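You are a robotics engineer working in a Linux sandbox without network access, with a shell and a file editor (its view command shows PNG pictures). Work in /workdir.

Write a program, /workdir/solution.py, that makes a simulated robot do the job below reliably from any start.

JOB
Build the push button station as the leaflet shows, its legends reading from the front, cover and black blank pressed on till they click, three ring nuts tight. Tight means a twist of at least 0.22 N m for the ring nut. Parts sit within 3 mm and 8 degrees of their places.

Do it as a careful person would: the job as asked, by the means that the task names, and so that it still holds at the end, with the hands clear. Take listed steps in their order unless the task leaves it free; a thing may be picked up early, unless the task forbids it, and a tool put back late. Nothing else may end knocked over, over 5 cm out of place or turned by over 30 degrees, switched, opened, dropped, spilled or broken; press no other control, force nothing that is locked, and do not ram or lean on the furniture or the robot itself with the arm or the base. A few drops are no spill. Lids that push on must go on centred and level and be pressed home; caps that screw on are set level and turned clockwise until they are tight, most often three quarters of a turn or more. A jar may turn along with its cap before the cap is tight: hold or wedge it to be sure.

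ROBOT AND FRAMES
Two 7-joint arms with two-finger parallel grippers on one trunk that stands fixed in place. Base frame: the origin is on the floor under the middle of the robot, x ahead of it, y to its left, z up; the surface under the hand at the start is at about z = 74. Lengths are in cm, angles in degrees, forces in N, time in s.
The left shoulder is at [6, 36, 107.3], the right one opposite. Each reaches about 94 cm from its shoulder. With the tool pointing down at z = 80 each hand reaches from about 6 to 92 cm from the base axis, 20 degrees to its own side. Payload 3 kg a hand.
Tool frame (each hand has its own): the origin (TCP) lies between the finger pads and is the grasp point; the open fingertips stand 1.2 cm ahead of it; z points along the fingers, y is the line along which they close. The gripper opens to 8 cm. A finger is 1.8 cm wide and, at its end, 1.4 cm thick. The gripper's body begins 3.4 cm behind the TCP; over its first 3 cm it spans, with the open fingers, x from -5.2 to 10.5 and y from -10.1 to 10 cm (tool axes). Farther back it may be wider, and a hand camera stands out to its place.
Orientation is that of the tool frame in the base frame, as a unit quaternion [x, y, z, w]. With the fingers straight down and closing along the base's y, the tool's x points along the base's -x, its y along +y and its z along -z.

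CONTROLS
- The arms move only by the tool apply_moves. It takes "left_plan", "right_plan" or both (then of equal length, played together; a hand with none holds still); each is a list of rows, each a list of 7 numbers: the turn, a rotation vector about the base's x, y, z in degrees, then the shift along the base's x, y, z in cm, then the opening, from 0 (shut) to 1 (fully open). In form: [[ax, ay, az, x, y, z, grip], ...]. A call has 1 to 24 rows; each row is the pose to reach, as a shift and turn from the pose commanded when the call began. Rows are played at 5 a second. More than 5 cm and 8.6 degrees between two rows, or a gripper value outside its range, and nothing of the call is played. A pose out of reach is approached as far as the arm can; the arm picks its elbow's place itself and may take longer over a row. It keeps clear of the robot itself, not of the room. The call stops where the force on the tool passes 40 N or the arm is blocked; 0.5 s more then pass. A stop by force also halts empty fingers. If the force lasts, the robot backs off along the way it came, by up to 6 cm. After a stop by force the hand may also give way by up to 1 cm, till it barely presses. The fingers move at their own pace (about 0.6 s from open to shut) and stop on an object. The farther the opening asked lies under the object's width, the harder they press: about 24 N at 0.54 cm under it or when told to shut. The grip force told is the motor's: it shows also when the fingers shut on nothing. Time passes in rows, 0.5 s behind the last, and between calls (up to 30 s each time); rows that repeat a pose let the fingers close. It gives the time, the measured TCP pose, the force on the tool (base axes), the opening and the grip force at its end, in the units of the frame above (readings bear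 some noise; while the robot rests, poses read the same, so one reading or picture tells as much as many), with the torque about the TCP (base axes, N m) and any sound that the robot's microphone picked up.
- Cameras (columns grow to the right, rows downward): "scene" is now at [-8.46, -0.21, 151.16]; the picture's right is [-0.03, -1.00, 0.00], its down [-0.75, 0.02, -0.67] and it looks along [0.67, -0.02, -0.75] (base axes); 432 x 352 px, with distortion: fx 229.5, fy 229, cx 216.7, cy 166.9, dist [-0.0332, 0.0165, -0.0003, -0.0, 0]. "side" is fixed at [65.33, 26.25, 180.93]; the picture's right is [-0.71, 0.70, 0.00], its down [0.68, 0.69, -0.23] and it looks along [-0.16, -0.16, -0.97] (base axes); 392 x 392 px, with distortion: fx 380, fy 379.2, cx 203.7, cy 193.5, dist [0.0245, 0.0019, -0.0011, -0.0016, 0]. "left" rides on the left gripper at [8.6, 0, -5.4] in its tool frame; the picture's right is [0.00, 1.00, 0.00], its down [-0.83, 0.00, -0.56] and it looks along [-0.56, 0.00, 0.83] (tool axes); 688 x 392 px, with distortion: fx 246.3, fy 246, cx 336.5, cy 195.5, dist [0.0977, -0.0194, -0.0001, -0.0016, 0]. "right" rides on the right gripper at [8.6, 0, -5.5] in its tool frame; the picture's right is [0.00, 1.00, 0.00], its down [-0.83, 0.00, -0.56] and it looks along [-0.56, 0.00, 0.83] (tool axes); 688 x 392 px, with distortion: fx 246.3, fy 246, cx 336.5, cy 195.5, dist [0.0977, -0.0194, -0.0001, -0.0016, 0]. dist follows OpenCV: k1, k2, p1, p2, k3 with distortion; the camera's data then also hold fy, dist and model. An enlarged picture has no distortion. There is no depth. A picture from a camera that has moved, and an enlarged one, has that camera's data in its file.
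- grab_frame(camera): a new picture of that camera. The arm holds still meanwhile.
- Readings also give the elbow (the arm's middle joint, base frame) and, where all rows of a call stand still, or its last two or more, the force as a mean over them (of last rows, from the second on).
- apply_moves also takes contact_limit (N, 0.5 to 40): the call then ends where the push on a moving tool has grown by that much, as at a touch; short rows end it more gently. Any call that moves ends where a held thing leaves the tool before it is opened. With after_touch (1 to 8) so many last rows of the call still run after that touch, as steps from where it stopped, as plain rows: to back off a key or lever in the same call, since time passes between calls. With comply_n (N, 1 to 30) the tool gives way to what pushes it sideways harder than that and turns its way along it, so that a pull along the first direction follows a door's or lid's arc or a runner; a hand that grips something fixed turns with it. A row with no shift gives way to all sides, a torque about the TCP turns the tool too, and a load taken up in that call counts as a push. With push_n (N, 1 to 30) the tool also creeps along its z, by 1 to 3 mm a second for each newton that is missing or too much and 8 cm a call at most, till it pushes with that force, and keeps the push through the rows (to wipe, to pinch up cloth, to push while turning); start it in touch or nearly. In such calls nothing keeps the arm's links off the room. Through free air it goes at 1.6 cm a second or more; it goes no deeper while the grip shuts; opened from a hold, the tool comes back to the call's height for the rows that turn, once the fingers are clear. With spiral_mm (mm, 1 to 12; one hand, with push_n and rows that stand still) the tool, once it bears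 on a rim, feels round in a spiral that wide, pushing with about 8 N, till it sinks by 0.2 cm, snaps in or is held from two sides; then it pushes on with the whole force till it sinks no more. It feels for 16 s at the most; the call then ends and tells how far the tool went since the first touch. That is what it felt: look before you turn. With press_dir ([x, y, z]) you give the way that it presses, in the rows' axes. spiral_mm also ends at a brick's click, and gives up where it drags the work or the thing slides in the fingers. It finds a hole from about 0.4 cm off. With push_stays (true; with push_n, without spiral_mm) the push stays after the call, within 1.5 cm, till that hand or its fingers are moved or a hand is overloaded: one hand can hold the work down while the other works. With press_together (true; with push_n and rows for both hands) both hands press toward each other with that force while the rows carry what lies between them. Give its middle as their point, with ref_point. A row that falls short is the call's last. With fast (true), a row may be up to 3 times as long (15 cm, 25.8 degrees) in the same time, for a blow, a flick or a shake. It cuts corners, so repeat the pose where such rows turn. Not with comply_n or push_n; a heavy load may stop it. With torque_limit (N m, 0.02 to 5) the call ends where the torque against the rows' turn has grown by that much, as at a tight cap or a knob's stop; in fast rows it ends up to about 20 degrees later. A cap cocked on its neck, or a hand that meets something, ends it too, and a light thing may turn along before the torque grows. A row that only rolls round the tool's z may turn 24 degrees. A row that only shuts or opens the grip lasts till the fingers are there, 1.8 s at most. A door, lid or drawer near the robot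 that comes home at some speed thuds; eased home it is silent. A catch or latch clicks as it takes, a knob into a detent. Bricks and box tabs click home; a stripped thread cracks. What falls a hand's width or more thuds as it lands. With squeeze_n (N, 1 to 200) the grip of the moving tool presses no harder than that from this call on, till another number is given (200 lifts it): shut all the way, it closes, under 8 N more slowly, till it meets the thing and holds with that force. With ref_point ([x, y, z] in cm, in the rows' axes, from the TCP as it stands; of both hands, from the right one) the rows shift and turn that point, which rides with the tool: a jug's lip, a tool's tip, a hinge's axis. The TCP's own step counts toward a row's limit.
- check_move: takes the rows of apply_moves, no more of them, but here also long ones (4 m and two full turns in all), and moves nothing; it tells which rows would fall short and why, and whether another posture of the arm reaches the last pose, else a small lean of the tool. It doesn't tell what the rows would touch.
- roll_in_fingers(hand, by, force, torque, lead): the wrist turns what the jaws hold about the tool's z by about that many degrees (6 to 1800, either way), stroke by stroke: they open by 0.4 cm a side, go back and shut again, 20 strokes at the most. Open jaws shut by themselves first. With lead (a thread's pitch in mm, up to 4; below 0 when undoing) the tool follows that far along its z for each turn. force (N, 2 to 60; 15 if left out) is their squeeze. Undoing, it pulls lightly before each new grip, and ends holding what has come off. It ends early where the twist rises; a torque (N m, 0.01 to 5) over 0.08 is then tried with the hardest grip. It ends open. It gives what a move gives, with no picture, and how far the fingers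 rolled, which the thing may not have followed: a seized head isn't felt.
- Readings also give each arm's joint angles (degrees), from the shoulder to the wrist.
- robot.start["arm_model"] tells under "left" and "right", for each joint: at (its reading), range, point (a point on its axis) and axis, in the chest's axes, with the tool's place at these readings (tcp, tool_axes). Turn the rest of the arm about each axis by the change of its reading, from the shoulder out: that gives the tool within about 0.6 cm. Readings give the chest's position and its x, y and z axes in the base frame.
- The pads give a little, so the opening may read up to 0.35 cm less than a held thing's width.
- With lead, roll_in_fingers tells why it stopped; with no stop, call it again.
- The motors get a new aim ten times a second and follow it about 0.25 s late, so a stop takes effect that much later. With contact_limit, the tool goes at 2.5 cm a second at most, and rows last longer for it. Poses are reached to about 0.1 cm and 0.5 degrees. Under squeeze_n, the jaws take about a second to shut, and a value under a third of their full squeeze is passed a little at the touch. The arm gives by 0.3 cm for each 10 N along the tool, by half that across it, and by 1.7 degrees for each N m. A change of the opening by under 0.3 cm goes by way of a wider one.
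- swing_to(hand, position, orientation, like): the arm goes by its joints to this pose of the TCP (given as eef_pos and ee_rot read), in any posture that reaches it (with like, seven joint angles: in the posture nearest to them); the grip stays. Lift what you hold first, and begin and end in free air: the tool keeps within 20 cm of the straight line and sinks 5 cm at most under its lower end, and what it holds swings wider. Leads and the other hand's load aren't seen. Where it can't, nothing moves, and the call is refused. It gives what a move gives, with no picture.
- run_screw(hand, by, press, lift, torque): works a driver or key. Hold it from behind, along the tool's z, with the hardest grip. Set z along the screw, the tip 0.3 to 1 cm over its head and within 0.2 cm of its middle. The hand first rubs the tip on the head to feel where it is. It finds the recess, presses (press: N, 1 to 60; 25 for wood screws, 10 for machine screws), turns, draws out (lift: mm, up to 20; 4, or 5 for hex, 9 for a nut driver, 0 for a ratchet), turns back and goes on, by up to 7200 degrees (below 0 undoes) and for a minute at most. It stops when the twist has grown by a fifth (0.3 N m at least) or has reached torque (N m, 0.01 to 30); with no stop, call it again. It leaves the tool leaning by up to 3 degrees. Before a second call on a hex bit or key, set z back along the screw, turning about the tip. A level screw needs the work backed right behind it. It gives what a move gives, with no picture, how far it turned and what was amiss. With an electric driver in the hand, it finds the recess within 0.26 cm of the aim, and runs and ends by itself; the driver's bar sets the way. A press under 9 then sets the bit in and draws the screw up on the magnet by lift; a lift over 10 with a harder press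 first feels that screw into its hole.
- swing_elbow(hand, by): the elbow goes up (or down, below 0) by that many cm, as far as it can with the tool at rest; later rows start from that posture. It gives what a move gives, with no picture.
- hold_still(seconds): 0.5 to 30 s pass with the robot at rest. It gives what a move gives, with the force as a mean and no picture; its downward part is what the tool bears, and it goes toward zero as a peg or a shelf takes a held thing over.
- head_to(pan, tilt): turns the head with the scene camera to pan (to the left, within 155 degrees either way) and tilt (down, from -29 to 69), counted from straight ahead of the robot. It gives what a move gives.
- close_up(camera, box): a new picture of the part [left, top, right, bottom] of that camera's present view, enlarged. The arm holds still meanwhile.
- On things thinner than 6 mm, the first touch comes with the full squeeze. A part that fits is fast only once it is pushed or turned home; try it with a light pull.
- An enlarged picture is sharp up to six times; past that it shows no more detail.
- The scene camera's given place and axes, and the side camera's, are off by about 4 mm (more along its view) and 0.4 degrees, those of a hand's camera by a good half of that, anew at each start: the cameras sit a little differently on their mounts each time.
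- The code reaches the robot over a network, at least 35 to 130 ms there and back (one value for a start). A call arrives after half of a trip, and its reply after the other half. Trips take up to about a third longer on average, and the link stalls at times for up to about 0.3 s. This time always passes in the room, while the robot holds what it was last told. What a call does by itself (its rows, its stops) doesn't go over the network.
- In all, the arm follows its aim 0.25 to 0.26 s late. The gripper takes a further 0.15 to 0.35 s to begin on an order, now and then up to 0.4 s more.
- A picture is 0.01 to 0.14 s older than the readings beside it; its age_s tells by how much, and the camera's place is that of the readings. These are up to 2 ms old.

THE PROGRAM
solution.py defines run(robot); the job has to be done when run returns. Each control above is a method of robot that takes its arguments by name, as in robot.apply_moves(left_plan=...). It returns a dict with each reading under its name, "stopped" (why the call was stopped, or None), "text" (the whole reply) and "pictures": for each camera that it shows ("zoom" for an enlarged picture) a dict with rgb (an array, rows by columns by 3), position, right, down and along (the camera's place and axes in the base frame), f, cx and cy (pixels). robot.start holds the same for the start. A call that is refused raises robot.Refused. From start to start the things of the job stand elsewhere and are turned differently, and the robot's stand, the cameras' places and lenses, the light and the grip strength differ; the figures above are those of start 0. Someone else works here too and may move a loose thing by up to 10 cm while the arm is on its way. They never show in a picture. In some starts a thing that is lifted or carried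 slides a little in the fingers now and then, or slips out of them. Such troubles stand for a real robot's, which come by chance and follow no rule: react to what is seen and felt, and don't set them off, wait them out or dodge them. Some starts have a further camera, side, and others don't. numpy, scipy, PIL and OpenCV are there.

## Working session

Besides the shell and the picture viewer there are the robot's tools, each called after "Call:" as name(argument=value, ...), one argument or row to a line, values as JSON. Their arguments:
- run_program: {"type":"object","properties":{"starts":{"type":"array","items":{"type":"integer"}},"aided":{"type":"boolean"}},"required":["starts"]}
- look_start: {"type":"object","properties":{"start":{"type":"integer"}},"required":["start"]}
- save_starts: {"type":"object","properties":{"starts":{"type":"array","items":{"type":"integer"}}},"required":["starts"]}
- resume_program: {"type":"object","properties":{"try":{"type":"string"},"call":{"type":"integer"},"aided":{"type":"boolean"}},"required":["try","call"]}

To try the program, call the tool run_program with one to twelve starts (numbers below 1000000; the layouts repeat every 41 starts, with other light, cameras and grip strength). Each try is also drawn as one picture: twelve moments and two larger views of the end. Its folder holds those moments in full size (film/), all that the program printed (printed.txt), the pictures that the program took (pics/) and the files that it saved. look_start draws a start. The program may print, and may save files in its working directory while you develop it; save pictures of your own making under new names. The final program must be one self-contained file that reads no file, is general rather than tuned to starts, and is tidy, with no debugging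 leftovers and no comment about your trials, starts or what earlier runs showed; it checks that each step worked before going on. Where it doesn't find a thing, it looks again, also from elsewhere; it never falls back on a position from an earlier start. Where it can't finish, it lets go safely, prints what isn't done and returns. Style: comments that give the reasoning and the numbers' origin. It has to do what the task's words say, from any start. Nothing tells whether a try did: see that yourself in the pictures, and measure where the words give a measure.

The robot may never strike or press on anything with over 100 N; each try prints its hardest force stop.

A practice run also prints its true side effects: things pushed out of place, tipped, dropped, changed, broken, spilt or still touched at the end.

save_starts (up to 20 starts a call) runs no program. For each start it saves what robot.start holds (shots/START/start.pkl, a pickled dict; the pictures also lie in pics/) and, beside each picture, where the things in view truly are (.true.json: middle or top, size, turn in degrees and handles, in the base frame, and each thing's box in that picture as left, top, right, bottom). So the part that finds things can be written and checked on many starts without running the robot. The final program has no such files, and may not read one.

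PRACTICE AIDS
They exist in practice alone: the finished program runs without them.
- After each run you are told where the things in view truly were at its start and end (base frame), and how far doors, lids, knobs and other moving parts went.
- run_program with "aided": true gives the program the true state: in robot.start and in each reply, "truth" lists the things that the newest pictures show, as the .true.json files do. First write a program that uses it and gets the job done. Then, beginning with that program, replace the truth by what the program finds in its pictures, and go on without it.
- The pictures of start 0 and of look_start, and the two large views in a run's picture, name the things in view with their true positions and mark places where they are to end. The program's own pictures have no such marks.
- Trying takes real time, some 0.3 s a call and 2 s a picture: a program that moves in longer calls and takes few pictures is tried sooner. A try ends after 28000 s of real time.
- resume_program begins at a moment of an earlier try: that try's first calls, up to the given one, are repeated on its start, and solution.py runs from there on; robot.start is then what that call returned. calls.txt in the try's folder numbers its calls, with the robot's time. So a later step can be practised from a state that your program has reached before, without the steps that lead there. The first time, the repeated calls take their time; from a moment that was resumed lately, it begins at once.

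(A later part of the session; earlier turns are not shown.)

Call:
run_program(
  starts=[600,601,602,603,604,605,606,607,608,609],
  aided=false,
)

```text
start 600: the program ran to its end; ended at 982 s after 526 calls; force stops 0; side effects: none; picture: runs/066_start600/film.png
truly, at the start (base frame, cm): white button operator middle [30.1, -1.8, 77.4], turned -129.0 degrees; white legend plate middle [39.0, -28.0, 75.9], turned -90.0 degrees; green button operator middle [54.6, 40.4, 77.4], turned -174.0 degrees; green legend plate middle [39.0, -35.0, 75.9], turned -90.0 degrees; red button operator middle [47.4, 23.0, 78.3], turned 132.0 degrees; red legend plate middle [39.0, -21.0, 75.9], turned -90.0 degrees; station cover middle [59.8, -3.0, 76.5], turned -90.0 degrees; ring nut middle [50.0, -22.5, 75.4], turned -90.0 degrees; ring nut middle [55.0, -28.7, 75.4], turned -90.0 degrees; ring nut middle [50.0, -34.9, 75.4], turned -90.0 degrees; black hole blank middle [60.3, 14.5, 75.7], turned -35.0 degrees; station box middle [48.0, -2.0, 76.8], turned -90.0 degrees; green kit board middle [49.0, -3.0, 75.0], turned -90.0 degrees; leaflet middle [79.4, 6.3, 87.3], turned -86.0 degrees
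truly, at the end (base frame, cm): white button operator middle [47.6, 6.8, 79.0], turned -92.0 degrees; white legend plate middle [48.2, 6.8, 79.9], turned -91.0 degrees; green button operator middle [47.6, 0.3, 79.0], turned 178.0 degrees; green legend plate middle [48.2, 0.4, 79.9], turned -90.0 degrees; red button operator middle [47.6, -6.1, 79.0], turned 90.0 degrees; red legend plate middle [48.2, -6.1, 79.9], turned -90.0 degrees; station cover middle [48.0, -2.9, 79.1], turned -90.0 degrees; ring nut middle [47.6, 6.8, 80.6], turned -57.0 degrees; ring nut middle [47.6, 0.3, 80.6], turned -103.0 degrees; ring nut middle [47.6, -6.1, 80.6], turned -57.0 degrees; black hole blank middle [47.6, -12.7, 79.9], turned -110.0 degrees; orange relay middle [56.9, -82.2, 77.7], turned -90.0 degrees; blue work shirt middle [61.7, -52.7, 78.4]
Setback: a finger caught on something beside the nut
The station is built.

start 601: the program ran to its end; ended at 1123 s after 592 calls; force stops 0; side effects: none; picture: runs/066_start601/film.png
truly, at the start (base frame, cm): white button operator middle [71.4, 13.0, 78.3], turned 28.0 degrees; white legend plate middle [49.0, -43.0, 75.9], turned -90.0 degrees; green button operator middle [78.6, -1.4, 77.4], turned -106.0 degrees; green legend plate middle [49.0, -50.0, 75.9], turned -90.0 degrees; red button operator middle [48.7, -6.6, 78.3], turned -50.0 degrees; red legend plate middle [49.0, -36.0, 75.9], turned -90.0 degrees; station cover middle [69.8, -18.0, 76.5], turned -90.0 degrees; ring nut middle [60.0, -37.5, 75.4], turned -90.0 degrees; ring nut middle [66.6, -43.4, 75.4], turned -116.0 degrees; ring nut middle [60.0, -49.9, 75.4], turned -90.0 degrees; black hole blank middle [70.7, 0.5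, 75.7], turned 127.0 degrees; station box middle [58.0, -17.0, 76.8], turned -90.0 degrees; green kit board middle [59.0, -18.0, 75.0], turned -90.0 degrees
truly, at the end (base frame, cm): white button operator middle [57.6, -8.3, 79.0], turned 88.0 degrees; white legend plate middle [58.2, -8.3, 79.9], turned -90.0 degrees; green button operator middle [57.6, -14.8, 79.0], turned -92.0 degrees; green legend plate middle [58.1, -14.8, 79.9], turned -89.0 degrees; red button operator middle [57.5, -21.3, 79.0], turned 178.0 degrees; red legend plate middle [58.1, -21.3, 79.9], turned -90.0 degrees; station cover middle [58.0, -18.0, 79.1], turned -90.0 degrees; ring nut middle [57.6, -8.3, 80.6], turned 168.0 degrees; ring nut middle [57.6, -14.8, 80.6], turned -148.0 degrees; ring nut middle [57.5, -21.3, 80.6], turned -57.0 degrees; black hole blank middle [57.5, -27.8, 79.9], turned 43.0 degrees
Setback: the cover slipped out of the fingers
Setback: the cover slipped out of the fingers
The station is built.

start 602: the program ran to its end; ended at 876 s after 497 calls; force stops 0; side effects: none; picture: runs/066_start602/film.png
truly, at the start (base frame, cm): white button operator middle [38.5, 15.9, 78.3], turned 69.0 degrees; white legend plate middle [34.0, -43.0, 75.9], turned -90.0 degrees; green button operator middle [44.4, 22.6, 77.4], turned -154.0 degrees; green legend plate middle [34.0, -50.0, 75.9], turned -90.0 degrees; red button operator middle [47.2, 8.0, 78.3], turned -133.0 degrees; red legend plate middle [34.0, -36.0, 75.9], turned -90.0 degrees; station cover middle [54.8, -18.0, 76.5], turned -90.0 degrees; ring nut middle [45.0, -37.5, 75.4], turned -90.0 degrees; ring nut middle [50.0, -43.7, 75.4], turned -90.0 degrees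; ring nut middle [45.0, -49.9, 75.4], turned -90.0 degrees; black hole blank middle [54.9, 0.7, 75.7], turned -115.0 degrees; station box middle [43.0, -17.0, 76.8], turned -90.0 degrees; green kit board middle [44.0, -18.0, 75.0], turned -90.0 degrees; leaflet middle [81.1, -16.0, 87.3], turned -90.0 degrees; blue work shirt middle [56.7, -67.7, 78.4]
truly, at the end (base frame, cm): white button operator middle [42.7, -8.1, 79.0], turned 0.0 degrees; white legend plate middle [43.3, -8.1, 79.9], turned -90.0 degrees; green button operator middle [42.6, -14.6, 79.0], turned 179.0 degrees; green legend plate middle [43.2, -14.6, 79.9], turned -90.0 degrees; red button operator middle [42.5, -21.1, 79.0], turned 179.0 degrees; red legend plate middle [43.1, -21.1, 79.9], turned -91.0 degrees; station cover middle [43.0, -17.9, 79.1], turned -91.0 degrees; ring nut middle [42.6, -14.6, 80.6], turned 168.0 degrees; ring nut middle [42.5, -21.1, 80.6], turned -148.0 degrees; ring nut middle [42.7, -8.1, 80.6], turned -9.0 degrees; black hole blank middle [42.5, -27.6, 79.9], turned 153.0 degrees; blue work shirt middle [56.7, -67.7, 78.4]
The station is built.

start 603: the program ran to its end; ended at 943 s after 494 calls; force stops 0; side effects: none; picture: runs/066_start603/film.png
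truly, at the start (base frame, cm): white button operator middle [33.8, 23.5, 78.3], turned -173.0 degrees; white legend plate middle [34.0, -23.0, 75.9], turned -90.0 degrees; green button operator middle [35.9, 43.2, 77.4], turned 39.0 degrees; green legend plate middle [34.0, -30.0, 75.9], turned -90.0 degrees; red button operator middle [67.9, 29.3, 77.4], turned 114.0 degrees; red legend plate middle [34.0, -16.0, 75.9], turned -90.0 degrees; station cover middle [54.8, 2.0, 76.5], turned -90.0 degrees; ring nut middle [45.0, -17.5, 75.4], turned -90.0 degrees; ring nut middle [51.7, -23.9, 75.4], turned 0.0 degrees; ring nut middle [45.0, -29.9, 75.4], turned -90.0 degrees; black hole blank middle [53.5, 20.3, 75.7], turned 1.0 degrees; leaflet middle [78.8, -9.6, 87.3], turned -73.0 degrees; station box middle [43.0, 3.0, 76.8], turned -90.0 degrees; green kit board middle [44.0, 2.0, 75.0], turned -90.0 degrees
truly, at the end (base frame, cm): white button operator middle [42.6, 11.8, 79.0], turned -92.0 degrees; white legend plate middle [43.1, 11.8, 79.9], turned -90.0 degrees; green button operator middle [42.5, 5.3, 79.0], turned -92.0 degrees; green legend plate middle [43.1, 5.2, 79.9], turned -90.0 degrees; red button operator middle [42.5, -1.2, 79.0], turned 88.0 degrees; red legend plate middle [43.1, -1.2, 79.9], turned -90.0 degrees; station cover middle [42.9, 2.0, 79.1], turned -90.0 degrees; ring nut middle [42.6, 11.8, 80.6], turned -58.0 degrees; ring nut middle [42.5, 5.3, 80.6], turned 77.0 degrees; ring nut middle [42.5, -1.2, 80.6], turned 166.0 degrees; black hole blank middle [42.4, -7.7, 79.9], turned -160.0 degrees; orange relay middle [51.9, -77.2, 77.7], turned -90.0 degrees; blue topped relay middle [51.9, -83.8, 77.7], turned -90.0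 degrees; blue work shirt middle [56.7, -47.7, 78.4]; grey timer middle [58.5, -77.2, 77.9], turned -90.0 degrees
Setback: the white operator is hidden, or no longer where it was
The station is built.

start 604: the program ran to its end; ended at 975 s after 513 calls; force stops 0; side effects: none; picture: runs/066_start604/film.png
truly, at the start (base frame, cm): white button operator middle [33.3, 12.7, 78.3], turned -35.0 degrees; white legend plate middle [34.0, -43.0, 75.9], turned -90.0 degrees; green button operator middle [66.6, -17.9, 77.4], turned 171.0 degrees; green legend plate middle [34.0, -50.0, 75.9], turned -90.0 degrees; red button operator middle [33.7, -22.6, 78.3], turned 172.0 degrees; red legend plate middle [34.0, -36.0, 75.9], turned -90.0 degrees; station cover middle [54.8, -18.0, 76.5], turned -90.0 degrees; ring nut middle [45.0, -37.5, 75.4], turned -90.0 degrees; ring nut middle [50.0, -43.7, 75.4], turned -90.0 degrees; ring nut middle [45.0, -49.9, 75.4], turned -90.0 degrees; black hole blank middle [53.6, 2.8, 75.7], turned -117.0 degrees; blue work shirt middle [56.7, -67.7, 78.4]; green kit board middle [44.0, -18.0, 75.0], turned -90.0 degrees; station box middle [43.0, -17.0, 76.8], turned -90.0 degrees; leaflet middle [83.6, -16.4, 87.3], turned -91.0 degrees
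truly, at the end (base frame, cm): white button operator middle [42.7, -8.2, 79.0], turned 178.0 degrees; white legend plate middle [43.3, -8.2, 79.9], turned -91.0 degrees; green button operator middle [42.6, -14.6, 79.0], turned 179.0 degrees; green legend plate middle [43.2, -14.7, 79.9], turned -91.0 degrees; red button operator middle [42.5, -21.2, 79.0], turned 178.0 degrees; red legend plate middle [43.1, -21.2, 79.9], turned -92.0 degrees; station cover middle [43.0, -17.9, 79.1], turned -91.0 degrees; ring nut middle [42.7, -8.2, 80.6], turned 168.0 degrees; ring nut middle [42.5, -21.2, 80.6], turned -151.0 degrees; ring nut middle [42.6, -14.6, 80.6], turned -56.0 degrees; black hole blank middle [42.4, -27.7, 79.9], turned 159.0 degrees; blue work shirt middle [56.7, -67.7, 78.4]
Setback: the fingers shut to 0.0 cm on the white nut
The station is built.

start 605: the program ran to its end; ended at 884 s after 482 calls; force stops 0; side effects: none; picture: runs/066_start605/film.png
truly, at the start (base frame, cm): white button operator middle [35.2, 34.9, 77.4], turned -86.0 degrees; white legend plate middle [34.0, -33.0, 75.9], turned -90.0 degrees; green button operator middle [49.2, 17.2, 78.3], turned -1.0 degrees; green legend plate middle [34.0, -40.0, 75.9], turned -90.0 degrees; red button operator middle [41.1, 26.4, 78.3], turned 19.0 degrees; red legend plate middle [34.0, -26.0, 75.9], turned -90.0 degrees; station cover middle [54.8, -8.0, 76.5], turned -90.0 degrees; ring nut middle [46.2, -27.6, 75.4], turned -23.0 degrees; ring nut middle [50.0, -33.7, 75.4], turned -90.0 degrees; ring nut middle [48.2, -39.9, 75.4], turned -135.0 degrees; black hole blank middle [55.0, 12.0, 75.7], turned -90.0 degrees; leaflet middle [83.3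, 2.5, 87.3], turned -89.0 degrees; station box middle [43.0, -7.0, 76.8], turned -90.0 degrees; green kit board middle [44.0, -8.0, 75.0], turned -90.0 degrees
truly, at the end (base frame, cm): white button operator middle [42.6, 1.8, 79.0], turned -2.0 degrees; white legend plate middle [43.2, 1.8, 79.9], turned -90.0 degrees; green button operator middle [42.6, -4.7, 79.0], turned -2.0 degrees; green legend plate middle [43.2, -4.7, 79.9], turned -91.0 degrees; red button operator middle [42.6, -11.2, 79.0], turned 0.0 degrees; red legend plate middle [43.2, -11.2, 79.9], turned -91.0 degrees; station cover middle [43.0, -8.0, 79.1], turned -90.0 degrees; ring nut middle [42.6, -11.2, 80.6], turned -149.0 degrees; ring nut middle [42.6, 1.8, 80.6], turned -60.0 degrees; ring nut middle [42.6, -4.7, 80.6], turned -60.0 degrees; black hole blank middle [42.6, -17.7, 79.9], turned -173.0 degrees; blue work shirt middle [56.7, -57.7, 78.4]; orange relay middle [51.9, -87.2, 77.7], turned -90.0 degrees
The station is built.

start 606: the program ran to its end; ended at 852 s after 449 calls; force stops 0; side effects: none; picture: runs/066_start606/film.png
truly, at the start (base frame, cm): white button operator middle [33.2, 6.3, 78.3], turned 102.0 degrees; white legend plate middle [34.0, -23.0, 75.9], turned -90.0 degrees; green button operator middle [34.9, 23.4, 78.3], turned -79.0 degrees; green legend plate middle [34.0, -30.0, 75.9], turned -90.0 degrees; red button operator middle [59.6, 29.7, 78.3], turned -177.0 degrees; red legend plate middle [34.0, -16.0, 75.9], turned -90.0 degrees; station cover middle [54.8, 2.0, 76.5], turned -90.0 degrees; ring nut middle [45.0, -17.5, 75.4], turned -90.0 degrees; ring nut middle [50.0, -23.7, 75.4], turned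 -90.0 degrees; ring nut middle [45.0, -29.9, 75.4], turned -90.0 degrees; black hole blank middle [55.0, 22.0, 75.7], turned -90.0 degrees; station box middle [43.0, 3.0, 76.8], turned -90.0 degrees; green kit board middle [44.0, 2.0, 75.0], turned -90.0 degrees; leaflet middle [83.8, 6.5, 87.3], turned -100.0 degrees; blue work shirt middle [56.7, -47.7, 78.4]
truly, at the end (base frame, cm): white button operator middle [42.6, 11.8, 79.0], turned 178.0 degrees; white legend plate middle [43.1, 11.8, 79.9], turned -90.0 degrees; green button operator middle [42.6, 5.3, 79.0], turned -92.0 degrees; green legend plate middle [43.1, 5.3, 79.9], turned -90.0 degrees; red button operator middle [42.6, -1.2, 79.0], turned 178.0 degrees; red legend plate middle [43.1, -1.2, 79.9], turned -91.0 degrees; station cover middle [43.0, 2.0, 79.1], turned -90.0 degrees; ring nut middle [42.6, 11.8, 80.6], turned -58.0 degrees; ring nut middle [42.6, 5.3, 80.6], turned -15.0 degrees; ring nut middle [42.6, -1.2, 80.6], turned 168.0 degrees; black hole blank middle [42.6, -7.7, 79.9], turned 171.0 degrees; orange relay middle [51.9, -77.2, 77.7], turned -90.0 degrees; blue topped relay middle [51.9, -83.8, 77.7], turned -90.0 degrees; blue work shirt middle [56.7, -47.7, 78.4]; grey timer middle [58.5, -77.2, 77.9], turned -90.0 degrees
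The station is built.

start 607: the program ran to its end; ended at 842 s after 451 calls; force stops 0; side effects: none; picture: runs/066_start607/film.png
truly, at the start (base frame, cm): white button operator middle [34.9, 4.6, 78.3], turned -29.0 degrees; white legend plate middle [34.0, -38.0, 75.9], turned -90.0 degrees; green button operator middle [38.5, 14.4, 78.3], turned 11.0 degrees; green legend plate middle [34.0, -45.0, 75.9], turned -90.0 degrees; red button operator middle [33.3, -3.9, 78.3], turned 45.0 degrees; red legend plate middle [34.0, -31.0, 75.9], turned -90.0 degrees; station cover middle [54.8, -13.0, 76.5], turned -90.0 degrees; ring nut middle [45.0, -32.5, 75.4], turned -90.0 degrees; ring nut middle [50.0, -38.7, 75.4], turned -90.0 degrees; ring nut middle [45.0, -44.9, 75.4], turned -90.0 degrees; black hole blank middle [56.3, 8.4, 75.7], turned -66.0 degrees; station box middle [43.0, -12.0, 76.8], turned -90.0 degrees; green kit board middle [44.0, -13.0, 75.0], turned -90.0 degrees; leaflet middle [75.7, -4.6, 87.3], turned -85.0 degrees; blue work shirt middle [56.7, -62.7, 78.4]
truly, at the end (base frame, cm): white button operator middle [42.7, -3.2, 79.0], turned -92.0 degrees; white legend plate middle [43.3, -3.2, 79.9], turned -91.0 degrees; green button operator middle [42.7, -9.7, 79.0], turned -1.0 degrees; green legend plate middle [43.3, -9.7, 79.9], turned -90.0 degrees; red button operator middle [42.7, -16.2, 79.0], turned -91.0 degrees; red legend plate middle [43.3, -16.2, 79.9], turned -90.0 degrees; station cover middle [43.1, -12.9, 79.1], turned -90.0 degrees; ring nut middle [42.7, -9.7, 80.6], turned -147.0 degrees; ring nut middle [42.7, -3.2, 80.6], turned -102.0 degrees; ring nut middle [42.7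, -16.2, 80.6], turned -59.0 degrees; black hole blank middle [42.6, -22.7, 79.9], turned -148.0 degrees; blue work shirt middle [56.7, -62.7, 78.4]
The station is built.

start 608: the program ran to its end; ended at 963 s after 493 calls; force stops 0; side effects: none; picture: runs/066_start608/film.png
truly, at the start (base frame, cm): white button operator middle [63.4, 23.2, 78.3], turned 82.0 degrees; white legend plate middle [39.0, -28.0, 75.9], turned -90.0 degrees; green button operator middle [71.1, 17.3, 77.4], turned -10.0 degrees; green legend plate middle [39.0, -35.0, 75.9], turned -90.0 degrees; red button operator middle [39.5, 7.8, 78.3], turned 160.0 degrees; red legend plate middle [39.0, -21.0, 75.9], turned -90.0 degrees; station cover middle [59.8, -3.0, 76.5], turned -90.0 degrees; ring nut middle [49.3, -23.8, 75.4], turned 90.0 degrees; ring nut middle [55.7, -25.6, 75.4], turned 3.0 degrees; ring nut middle [49.7, -30.5, 75.4], turned 163.0 degrees; black hole blank middle [60.7, 14.3, 75.7], turned 5.0 degrees; station box middle [48.0, -2.0, 76.8], turned -90.0 degrees; green kit board middle [49.0, -3.0, 75.0], turned -90.0 degrees; blue work shirt middle [61.7, -52.7, 78.4]
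truly, at the end (base frame, cm): white button operator middle [47.6, 6.7, 79.0], turned 180.0 degrees; white legend plate middle [48.1, 6.8, 79.9], turned -89.0 degrees; green button operator middle [47.6, 0.3, 79.0], turned -1.0 degrees; green legend plate middle [48.2, 0.3, 79.9], turned -90.0 degrees; red button operator middle [47.6, -6.2, 79.0], turned 88.0 degrees; red legend plate middle [48.2, -6.2, 79.9], turned -90.0 degrees; station cover middle [48.0, -3.0, 79.1], turned -90.0 degrees; ring nut middle [47.6, 0.3, 80.6], turned 31.0 degrees; ring nut middle [47.6, 6.7, 80.6], turned 125.0 degrees; ring nut middle [47.6, -6.2, 80.6], turned 76.0 degrees; black hole blank middle [47.6, -12.7, 79.9], turned -133.0 degrees; orange relay middle [56.9, -82.2, 77.7], turned -90.0 degrees; blue work shirt middle [61.7, -52.7, 78.4]
The station is built.

start 609: the program ran to its end; ended at 882 s after 468 calls; force stops 0; side effects: none; picture: runs/066_start609/film.png
truly, at the start (base frame, cm): white button operator middle [25.6, 14.2, 77.9], turned 49.0 degrees; white legend plate middle [34.0, -33.0, 75.9], turned -90.0 degrees; green button operator middle [39.4, 33.4, 75.9], turned 150.0 degrees; green legend plate middle [34.0, -40.0, 75.9], turned -90.0 degrees; red button operator middle [65.3, 16.6, 77.4], turned 81.0 degrees; red legend plate middle [34.0, -26.0, 75.9], turned -90.0 degrees; station cover middle [54.8, -8.0, 76.5], turned -90.0 degrees; ring nut middle [45.0, -27.5, 75.4], turned -90.0 degrees; ring nut middle [50.4, -30.3, 75.4], turned -11.0 degrees; ring nut middle [44.7, -37.6, 75.4], turned 39.0 degrees; black hole blank middle [55.0, 12.0, 75.7], turned -90.0 degrees; leaflet middle [83.4, -5.1, 87.3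], turned -92.0 degrees; station box middle [43.0, -7.0, 76.8], turned -90.0 degrees; green kit board middle [44.0, -8.0, 75.0], turned -90.0 degrees
truly, at the end (base frame, cm): white button operator middle [42.6, 1.8, 79.0], turned 88.0 degrees; white legend plate middle [43.3, 1.8, 79.9], turned -90.0 degrees; green button operator middle [42.6, -4.7, 79.0], turned -92.0 degrees; green legend plate middle [43.2, -4.7, 79.9], turned -90.0 degrees; red button operator middle [42.6, -11.2, 79.0], turned 88.0 degrees; red legend plate middle [43.2, -11.2, 79.9], turned -90.0 degrees; station cover middle [43.0, -8.0, 79.1], turned -90.0 degrees; ring nut middle [42.6, -11.2, 80.6], turned 165.0 degrees; ring nut middle [42.6, -4.7, 80.6], turned 32.0 degrees; ring nut middle [42.6, 1.8, 80.6], turned 78.0 degrees; black hole blank middle [42.6, -17.7, 79.9], turned 165.0 degrees; blue work shirt middle [56.7, -57.7, 78.4]; orange relay middle [51.9, -87.2, 77.7], turned -90.0 degrees
The station is built.
```

View /workdir/runs/066_start601/film.png

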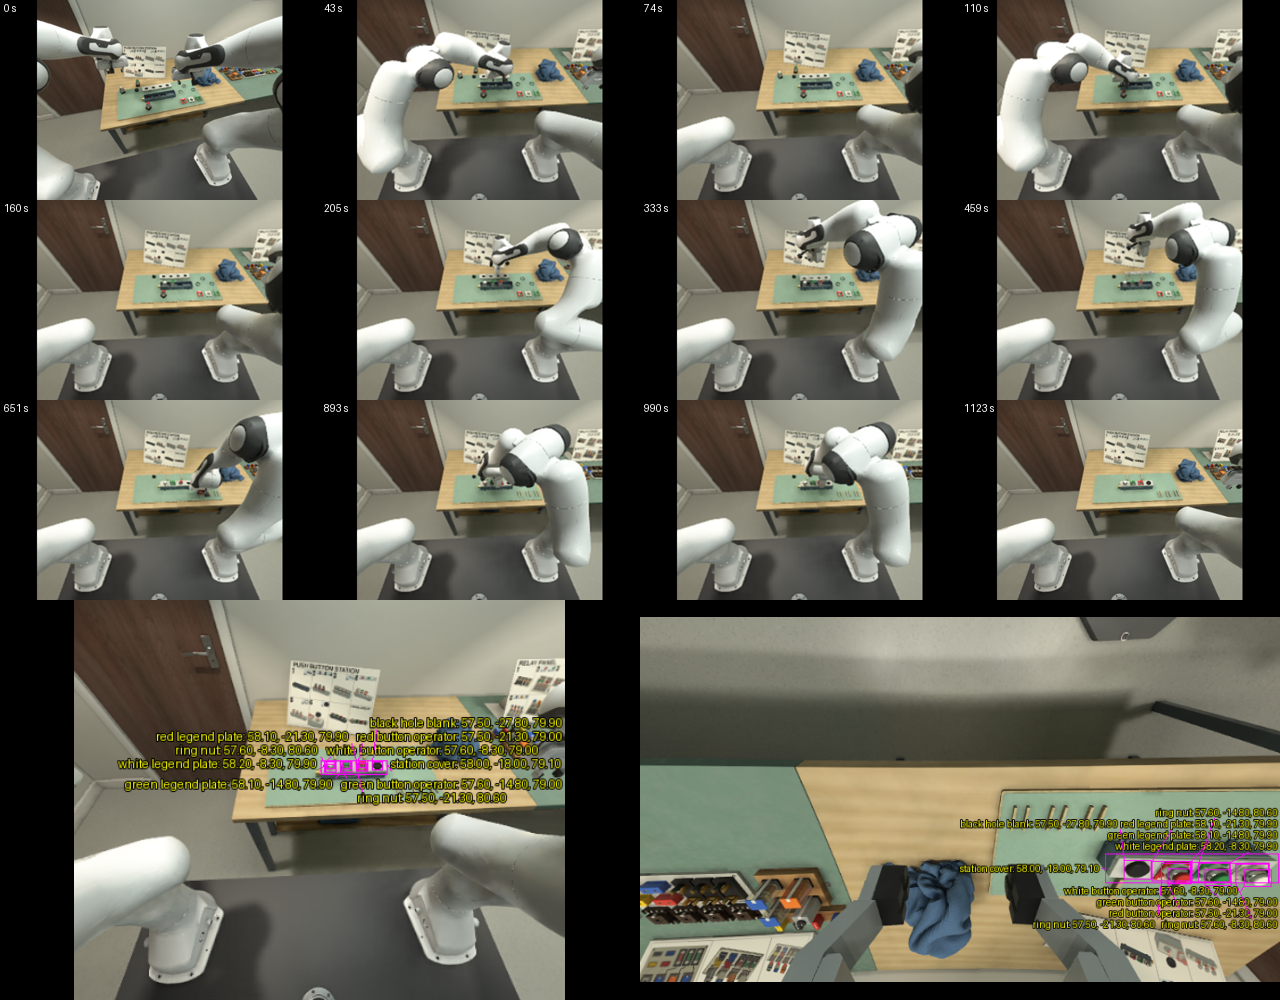

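```bash
cd /workdir && cp solution.py old/solution_066.py && ls runs/066_start600 && for s in 600 601 603 604; do echo "== $s"; head -c 900 runs/066_start$s/printed.txt; done; head -5 runs/066_start600/calls.txt | cut -c1-250
```

```text
calls.txt
film
film.png
pics
printed.txt
solution.py
== 600
Setback: a finger caught on something beside the nut
The station is built.
== 601
Setback: the cover slipped out of the fingers
Setback: the cover slipped out of the fingers
The station is built.
== 603
Setback: the white operator is hidden, or no longer where it was
The station is built.
== 604
Setback: the fingers shut to 0.0 cm on the white nut
The station is built.
1 4.3 s apply_moves
2 9.3 s apply_moves
3 10.3 s head_to
4 11.4 s hold_still
5 11.4 s close_up
```

```bash
cd /workdir && cat zp.py && for s in 600 601; do ls runs/066_start$s/pics | grep png | tail -8 | tr '\n' ' '; echo; done; sed -n 330,562p src/h_job.py
```

```text
import cv2,numpy as np,sys
a=[]
for x in sys.argv[1:]:
    if 'start' in x: r=x; continue
    im=cv2.resize(cv2.imread(f'/workdir/runs/{r}/pics/{int(x):03d}_zoom.png'),(600,342),interpolation=cv2.INTER_AREA); cv2.putText(im,r[4:]+' p'+x,(5,18),0,.55,(255,0,255),1,cv2.LINE_AA); a.append(im)
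if len(a)%2: a.append(a[0]*0)
cv2.imwrite('/workdir/tmp/m.png',np.vstack([np.hstack(a[k:k+2]) for k in range(0,len(a),2)]))
472_zoom.png 476_zoom.png 485_zoom.png 545_zoom.png 549_zoom.png 552_zoom.png 560_zoom.png 575_zoom.png 
549_zoom.png 552_zoom.png 560_zoom.png 614_zoom.png 617_zoom.png 620_zoom.png 629_zoom.png 641_zoom.png 
                   for T in meetings for price, G, width in takes]
        self.lift(giver)
        for _, T, G, width in cheapest(options, 40):
            if self.reaches(giver, T) and taker.can_follow(backed(T @ G, 12)):
                break
        else:
            raise Setback(f'the hands cannot meet to turn the {name} over')
        self.travel(giver, T)
        taker.opening = width + 1.2
        self.travel(taker, backed(giver.tool @ G, 12))
        taker.move(backed(giver.tool @ G, 3))
        if taker.feel(giver.tool @ G, 0.4, 4) > 0.25:
            raise Setback(f'a finger met something on the way to the {name}')
        taker.settle(giver.tool @ G, 0.08)
        self.take(name, taker, inv(G) @ giver.in_hand, width)
        self.let_go(giver, 0.6)
        for arm in (giver, taker):
            arm.follow(arm.route(arm.tool, backed(arm.tool, 9)))
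        self.park(giver)
        return taker

    def touch(self, name, point):
        """Sets the fingertips down on this point of a part, from whichever side has room; gives the arm."""
        turned = attitudes((-20, 0, 20, 35, 50))[2]
        tools = at(turned, point - 1.2 * turned[:, :3, 2])
        tools[:, 2, 3] += point[2] + 0.3 - fingers(0.5).lowest(tools)
        for arm in self.arms:
            arm.opening = 0.5
        options = [(cost, arm, T) for arm in self.arms for cost, T in zip(arm.effort(tools), tools)]
        arm, T = self.go_over(options, 0.5, 3, name)
        arm.feel(raised(T, 0.4), 0.5, 3)
        arm.settle(raised(T, 0.4), 0.08)
        arm.feel(raised(T, -0.9), 0.12, 3)
        return arm

    def drag(self, name):
        """Slides a part out into the open under the fingertips: rubber grips it better than the board does."""
        shape, T = SHAPES[name], self.places[name]
        points, near = apply(T, shape.points), spatial.cKDTree(self.obstacles(name)[:, :2])

        def openness(shift):
            gaps = np.minimum(near.query((points + shift)[:, :2])[0], 4)
            return gaps.min() + gaps.mean() + 2 * on_plan(self.vacant, T[:3, 3] + shift)

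        ways = spin(np.arange(0, 360, 15))[:, :3, 0]
        way = max(ways, key=lambda way: sum(openness(far * way) for far in range(1, 8)))
        arm = self.touch(name, np.r_[apply(T, shape.middle)[:2], points[:, 2].max()])
        arm.play(arm.route(arm.tool, pose(6 * way) @ arm.tool, step=0.4), push_n=4, press_dir=[0, 0, -1],
                 contact_limit=15)
        self.places[name] = pose(6 * way) @ T
        arm.move(raised(arm.tool, 4), step=1)

    def see_held(self, arm, view):
        """Measures the part in the fingers. It can slide along the pads and turn about their axis."""
        shape, T = SHAPES[arm.held], view.tool @ arm.in_hand
        view.blockers = view.hand[:1] + self.things()
        turn = 2.5 if shape.kind == 'operator' else 0.5         # a round barrel has no flats to line it up
        slid = [raised(T, -by) for by in ((0.3, 1.4) if shape.kind == 'operator' else (0.3,))]
        likely = T, (0.1, 0.04, 0.015, 0.2, 0.2, turn)
        T, quality = best_fit(shape, slid, [view], likely, (0.4, 0.05, 0.4, 1, 6, turn), view.tool)
        if quality < 1.7 * SEEN:
            raise Setback(f'the {arm.held} is not to be made out in the fingers')
        arm.in_hand, view.hand[1] = inv(view.tool) @ T, (shape, T)

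    def put_down(self, arm, goal=None):
        goal = self.nearest_stop(arm) if goal is None else goal
        self.lift(arm)
        self.carry(arm, raised(goal @ inv(arm.in_hand), 2.5))
        self.set_down(arm, goal)

    def set_down(self, arm, goal):
        """Lowers the part till it touches, at the goal or on the table beside the board, and lets go."""
        arm.feel(raised(goal @ inv(arm.in_hand), -1.2), 0.25, 3)
        T = arm.tool @ arm.in_hand
        self.places[arm.held] = T if tilt(T) > 60 else at(upright(T), (*T[:2, 3], BOARD))
        self.let_go(arm, 0.6)

    def let_go(self, arm, by):
        arm.open(arm.width + 0.1 + 2 * by)
        arm.follow(arm.route(arm.tool, backed(arm.tool, 3.5), step=0.7))
        arm.move(backed(arm.tool, 3), rest=3)

    # ------------------------------------------------------------ fitting

    def aim(self, name, plan):
        """The tool's pose with the part in its seat. Both are measured in one picture, so its errors cancel."""
        arm, kind, corners = plan.arm, SHAPES[name].kind, SHAPES[name].corners
        # The cover would hide the box, so it is looked at from beside it.
        side = np.sign((inv(self.seat(name)) @ self.places[name])[0, 3])
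        offset = pose((9 * side * (kind == 'cover'), 0, HANDLING[kind].hover))
        for _ in range(4):
            hover = self.seat(name) @ offset @ plan.turn @ inv(arm.in_hand)
            self.carry(arm, hover)
            view = arm.picture(np.r_[apply(arm.tool @ arm.in_hand, corners), apply(self.seat(name), corners)])
            self.see_held(arm, view)
            if not self.see_station(view):
                self.locate('box', [arm])
            elif gap(hover, self.seat(name) @ offset @ plan.turn @ inv(arm.in_hand))[0] < 1:
                break
        else:
            raise Setback('the station is not to be seen from over it')
        seat = self.seat(name)
        if kind in ('plate', 'nut'):
            # An operator has 0.13 cm of play, twice that of the part that goes over its barrel.
            operator = name.replace(kind, 'operator')
            self.attend(operator, view)
            T, quality = measure(SHAPES[operator], self.seat(operator), [view], (0.08, 0.08, 0.02, 0.3, 0.3, 0.01))
            if quality > SEEN:
                seat = pose((apply(T, (0, 0, 5.8)) - self.seat(operator)[:3, 3]) * (1, 1, 0)) @ seat
        return seat @ plan.turn @ inv(arm.in_hand)

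    def lower(self, arm, goal, how):
        """Feels the part down into its close fit; true if it went in."""
        arm.move(at(goal, (*goal[:2, 3], arm.tool[2, 3])))
        if arm.feel(raised(goal, how.entry + 0.3), 0.4, 4) > 0.3:
            return False
        arm.settle(raised(goal, how.entry + 0.3), 0.03)
        bottom = raised(goal, how.stop - 0.15)
        arm.feel(bottom, 0.12, 4)
        # Caught on the rim, it mostly slides in under a light push. A spiral would drag a part that has.
        for options in ({}, dict(spiral_mm=2)):
            if arm.tool[2, 3] - bottom[2, 3] > 0.55:
                arm.press(5, **options)
        return arm.tool[2, 3] - bottom[2, 3] < 0.55

    def insert(self, name, plan):
        arm, how = plan.arm, HANDLING[SHAPES[name].kind]
        self.lift(arm)
        for _ in range(3):
            goal = self.aim(name, plan)
            if self.lower(arm, goal, how):
                self.places[name] = goal @ arm.in_hand
                return
            arm.move(raised(arm.tool, how.entry + 1.5), step=0.8)
        raise Setback(f'the {name} does not go in')

    def fasten(self, name, arm):
        """Screws or presses the part home, if it is one of those, and lets go."""
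        kind = SHAPES[name].kind
        if kind == 'nut':
            arm.press(4)
            self.engaged.add(name)
            self.screw(name, arm)
        for force in {'cover': (6, 12, 20), 'blank': (6,)}.get(kind, ()):
            if self.robot.catches <= CAUGHT.index(kind):
                arm.press(force, 10)
        if kind in CAUGHT and self.robot.catches > CAUGHT.index(kind):
            self.engaged.add(name)
        self.let_go(arm, 0.6 if kind == 'nut' else 0.35)

    def screw(self, name, arm):
        """Runs the held nut down in half turns, about three whole ones, and tightens it where the twist rises."""
        # Each new grip is on the nut's axis, with the fingertips 0.4 cm over the plate.
        axis = np.r_[(arm.tool @ arm.in_hand)[:2, 3], self.seat(name)[2, 3] + 1.62]
        arm.held = None
        for _ in range(14):
            # The thread's pitch is 0.15 cm. The tool sinks a little faster, so that it never pulls.
            angle = np.clip(100 - arm.wound, 5, 176)
            free = arm.turn(angle, 7.5, axis, 0.22 * angle / 360, squeeze_n=GENTLE, torque_limit=0.1)
            if (not free or arm.twist > 0.1) and self.tighten(arm, axis):
                return
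            arm.open(5.2)
            arm.roll_back(axis)
            arm.shut(GENTLE)
            if abs(arm.width - 3.8) > 0.45:
                raise Setback(f'the fingers shut to {arm.width:.1f} cm on the {name}')
        raise Setback(f'the {name} did not get tight')

    @staticmethod
    def tighten(arm, axis):
        """Turns a seated nut on with the full grip, till it is firm or forces the fingers open; true if it is tight.

        The twist grows by about 0.012 N m a degree. Single readings scatter by 0.05, so four are averaged.
        """
        arm.shut()
        twists, best = [0, 0, 0], 0
        while len(twists) < 30 and best < FIRM and arm.width < arm.span + 0.15:
            arm.turn(1.5, 1.5, axis)
            twists.append(arm.twist)
            best = max(best, np.mean(twists[-4:]))
        return best > TIGHT

    def latch(self):
        """Taps on the blank and the cover while a catch is open; lightly, as over 10 N can spring the blank's."""
        caught = [other for other in reversed(CAUGHT) if other in self.built]
        for force, other in product((6, 10) if 'blank' in caught else (6, 12, 20), caught):
            if self.robot.catches < len(caught):
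                arm = self.touch(other, apply(self.seat(other), (0, 0, SHAPES[other].corners[:, 2].max())))
                arm.press(force, 8)
                arm.move(raised(arm.tool, 4), step=0.7, rest=3)
        if self.robot.catches < len(caught):
            self.take_back({self.built[-1]} & {*CAUGHT})
            raise Setback(f'the {" or the ".join(caught)} has not clicked home')

    def sits(self, name, arm):
        """Looks whether the part sits in its seat. One view tells depth badly, so doubt calls for more."""
        shape, views = SHAPES[name], []
        turn = 20 if shape is NUT else 3
        for yaw in (None, 75, -75):
            if views:
                self.go_and_face([arm], self.seat(name)[:3, 3], 16, yaw_and_lean(views[0].tool)[0] + yaw)
            views.append(arm.picture(apply(self.seat(name), shape.corners + 5 * unit(shape.corners * (1, 1, 0)))))
            if not self.see_station(views[-1]):
                raise Setback('the station is not where it was')
            self.attend(name, views[-1])
            seated = at(upright(self.places[name]), self.seat(name)[:3, 3])
            likely = seated, (0.1, 0.1, 0.05, 0.5, 0.5, turn)
            T, quality = best_fit(shape, [seated], views, likely, (0.2, 0.2, 0.6, 6, 6, turn))
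            if quality > 1.5 * SEEN and gap(T, seated)[0] < 0.25 and tilt(T) < 4 and resolved(shape, T, views) is T:
                del self.places[name]
                self.built += (name,)
                self.strayed.discard(name)
                if name == 'cover':
                    self.suspects = set()
                return True
        self.places[name] = T
        return False


def run(robot):
    job = Job(robot)
    try:
        job.prepare()
        while job.missing:
            job.persist(job.fit, job.missing[0])
            job.persist(job.latch)
    except MISHAPS as reason:
        print('Gave up:', reason)
    for arm in job.arms:
        with suppress(*MISHAPS):
            job.park(arm)
    undone = job.missing + ['the click of each catch'] * (job.robot.catches < len(CAUGHT))
    print('Not done: ' + ', '.join(undone) if undone else 'The station is built.')
```

```bash
cd /workdir && args=""; for s in 600 601 602 603 604 605 606 607 608 609; do n=$(ls runs/066_start$s/pics | grep zoom.png | sort -n | tail -1 | cut -d_ -f1); args="$args 066_start$s $n"; done; ./py zp.py $args; grep -n "caught on something beside" -B14 -A6 src/f_arm.py
```

```text
184-    def press(self, force, rows=6, **options):
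185-        self.play([self.tool] * rows, push_n=force, press_dir=[0, 0, -1], **options)
186-
187-    def turn(self, angle, step, about, sink=0.0, **options):
188-        """Turns the tool clockwise round the vertical through a point; true if nothing stopped it."""
189-        shares = np.linspace(0, 1, int(np.ceil(angle / step)) + 1)[1:]
190-        turns = pose(about - np.outer(shares, (0, 0, sink))) @ spin(-angle * shares) @ pose(-about)
191-        return self.play(turns @ self.tool, **options)
192-
193-    def roll_back(self, place):
194-        """Rolls the last joint far back, 0.6 cm over this place and by whole flats of a nut, and comes down on it."""
195-        angle = 45 * round((-85 - self.wound) / 45)
196-        rows = at(self.tool, place + (0, 0, 0.6)) @ spin(angle * np.clip(np.arange(-1, 13) / 11, 0, 1))
197-        if not self.play([*rows, at(rows[-1], place), at(rows[-1], place)], torque_limit=0.2):
198:            raise Setback('a finger caught on something beside the nut')
199-        self.settle(at(spin(yaw_and_lean(self.tool)[0]) @ DOWN, place), 0.08)
200-
201-    def swing(self, goal):
202-        """Goes to the goal by the joints, into a plain posture: rows alone can wind joints up to their ends."""
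203-        x, y, _ = goal[:3, 3] - self.shoulder
204-        bearing = -self.sign * np.degrees(np.arctan2(y, x))
```

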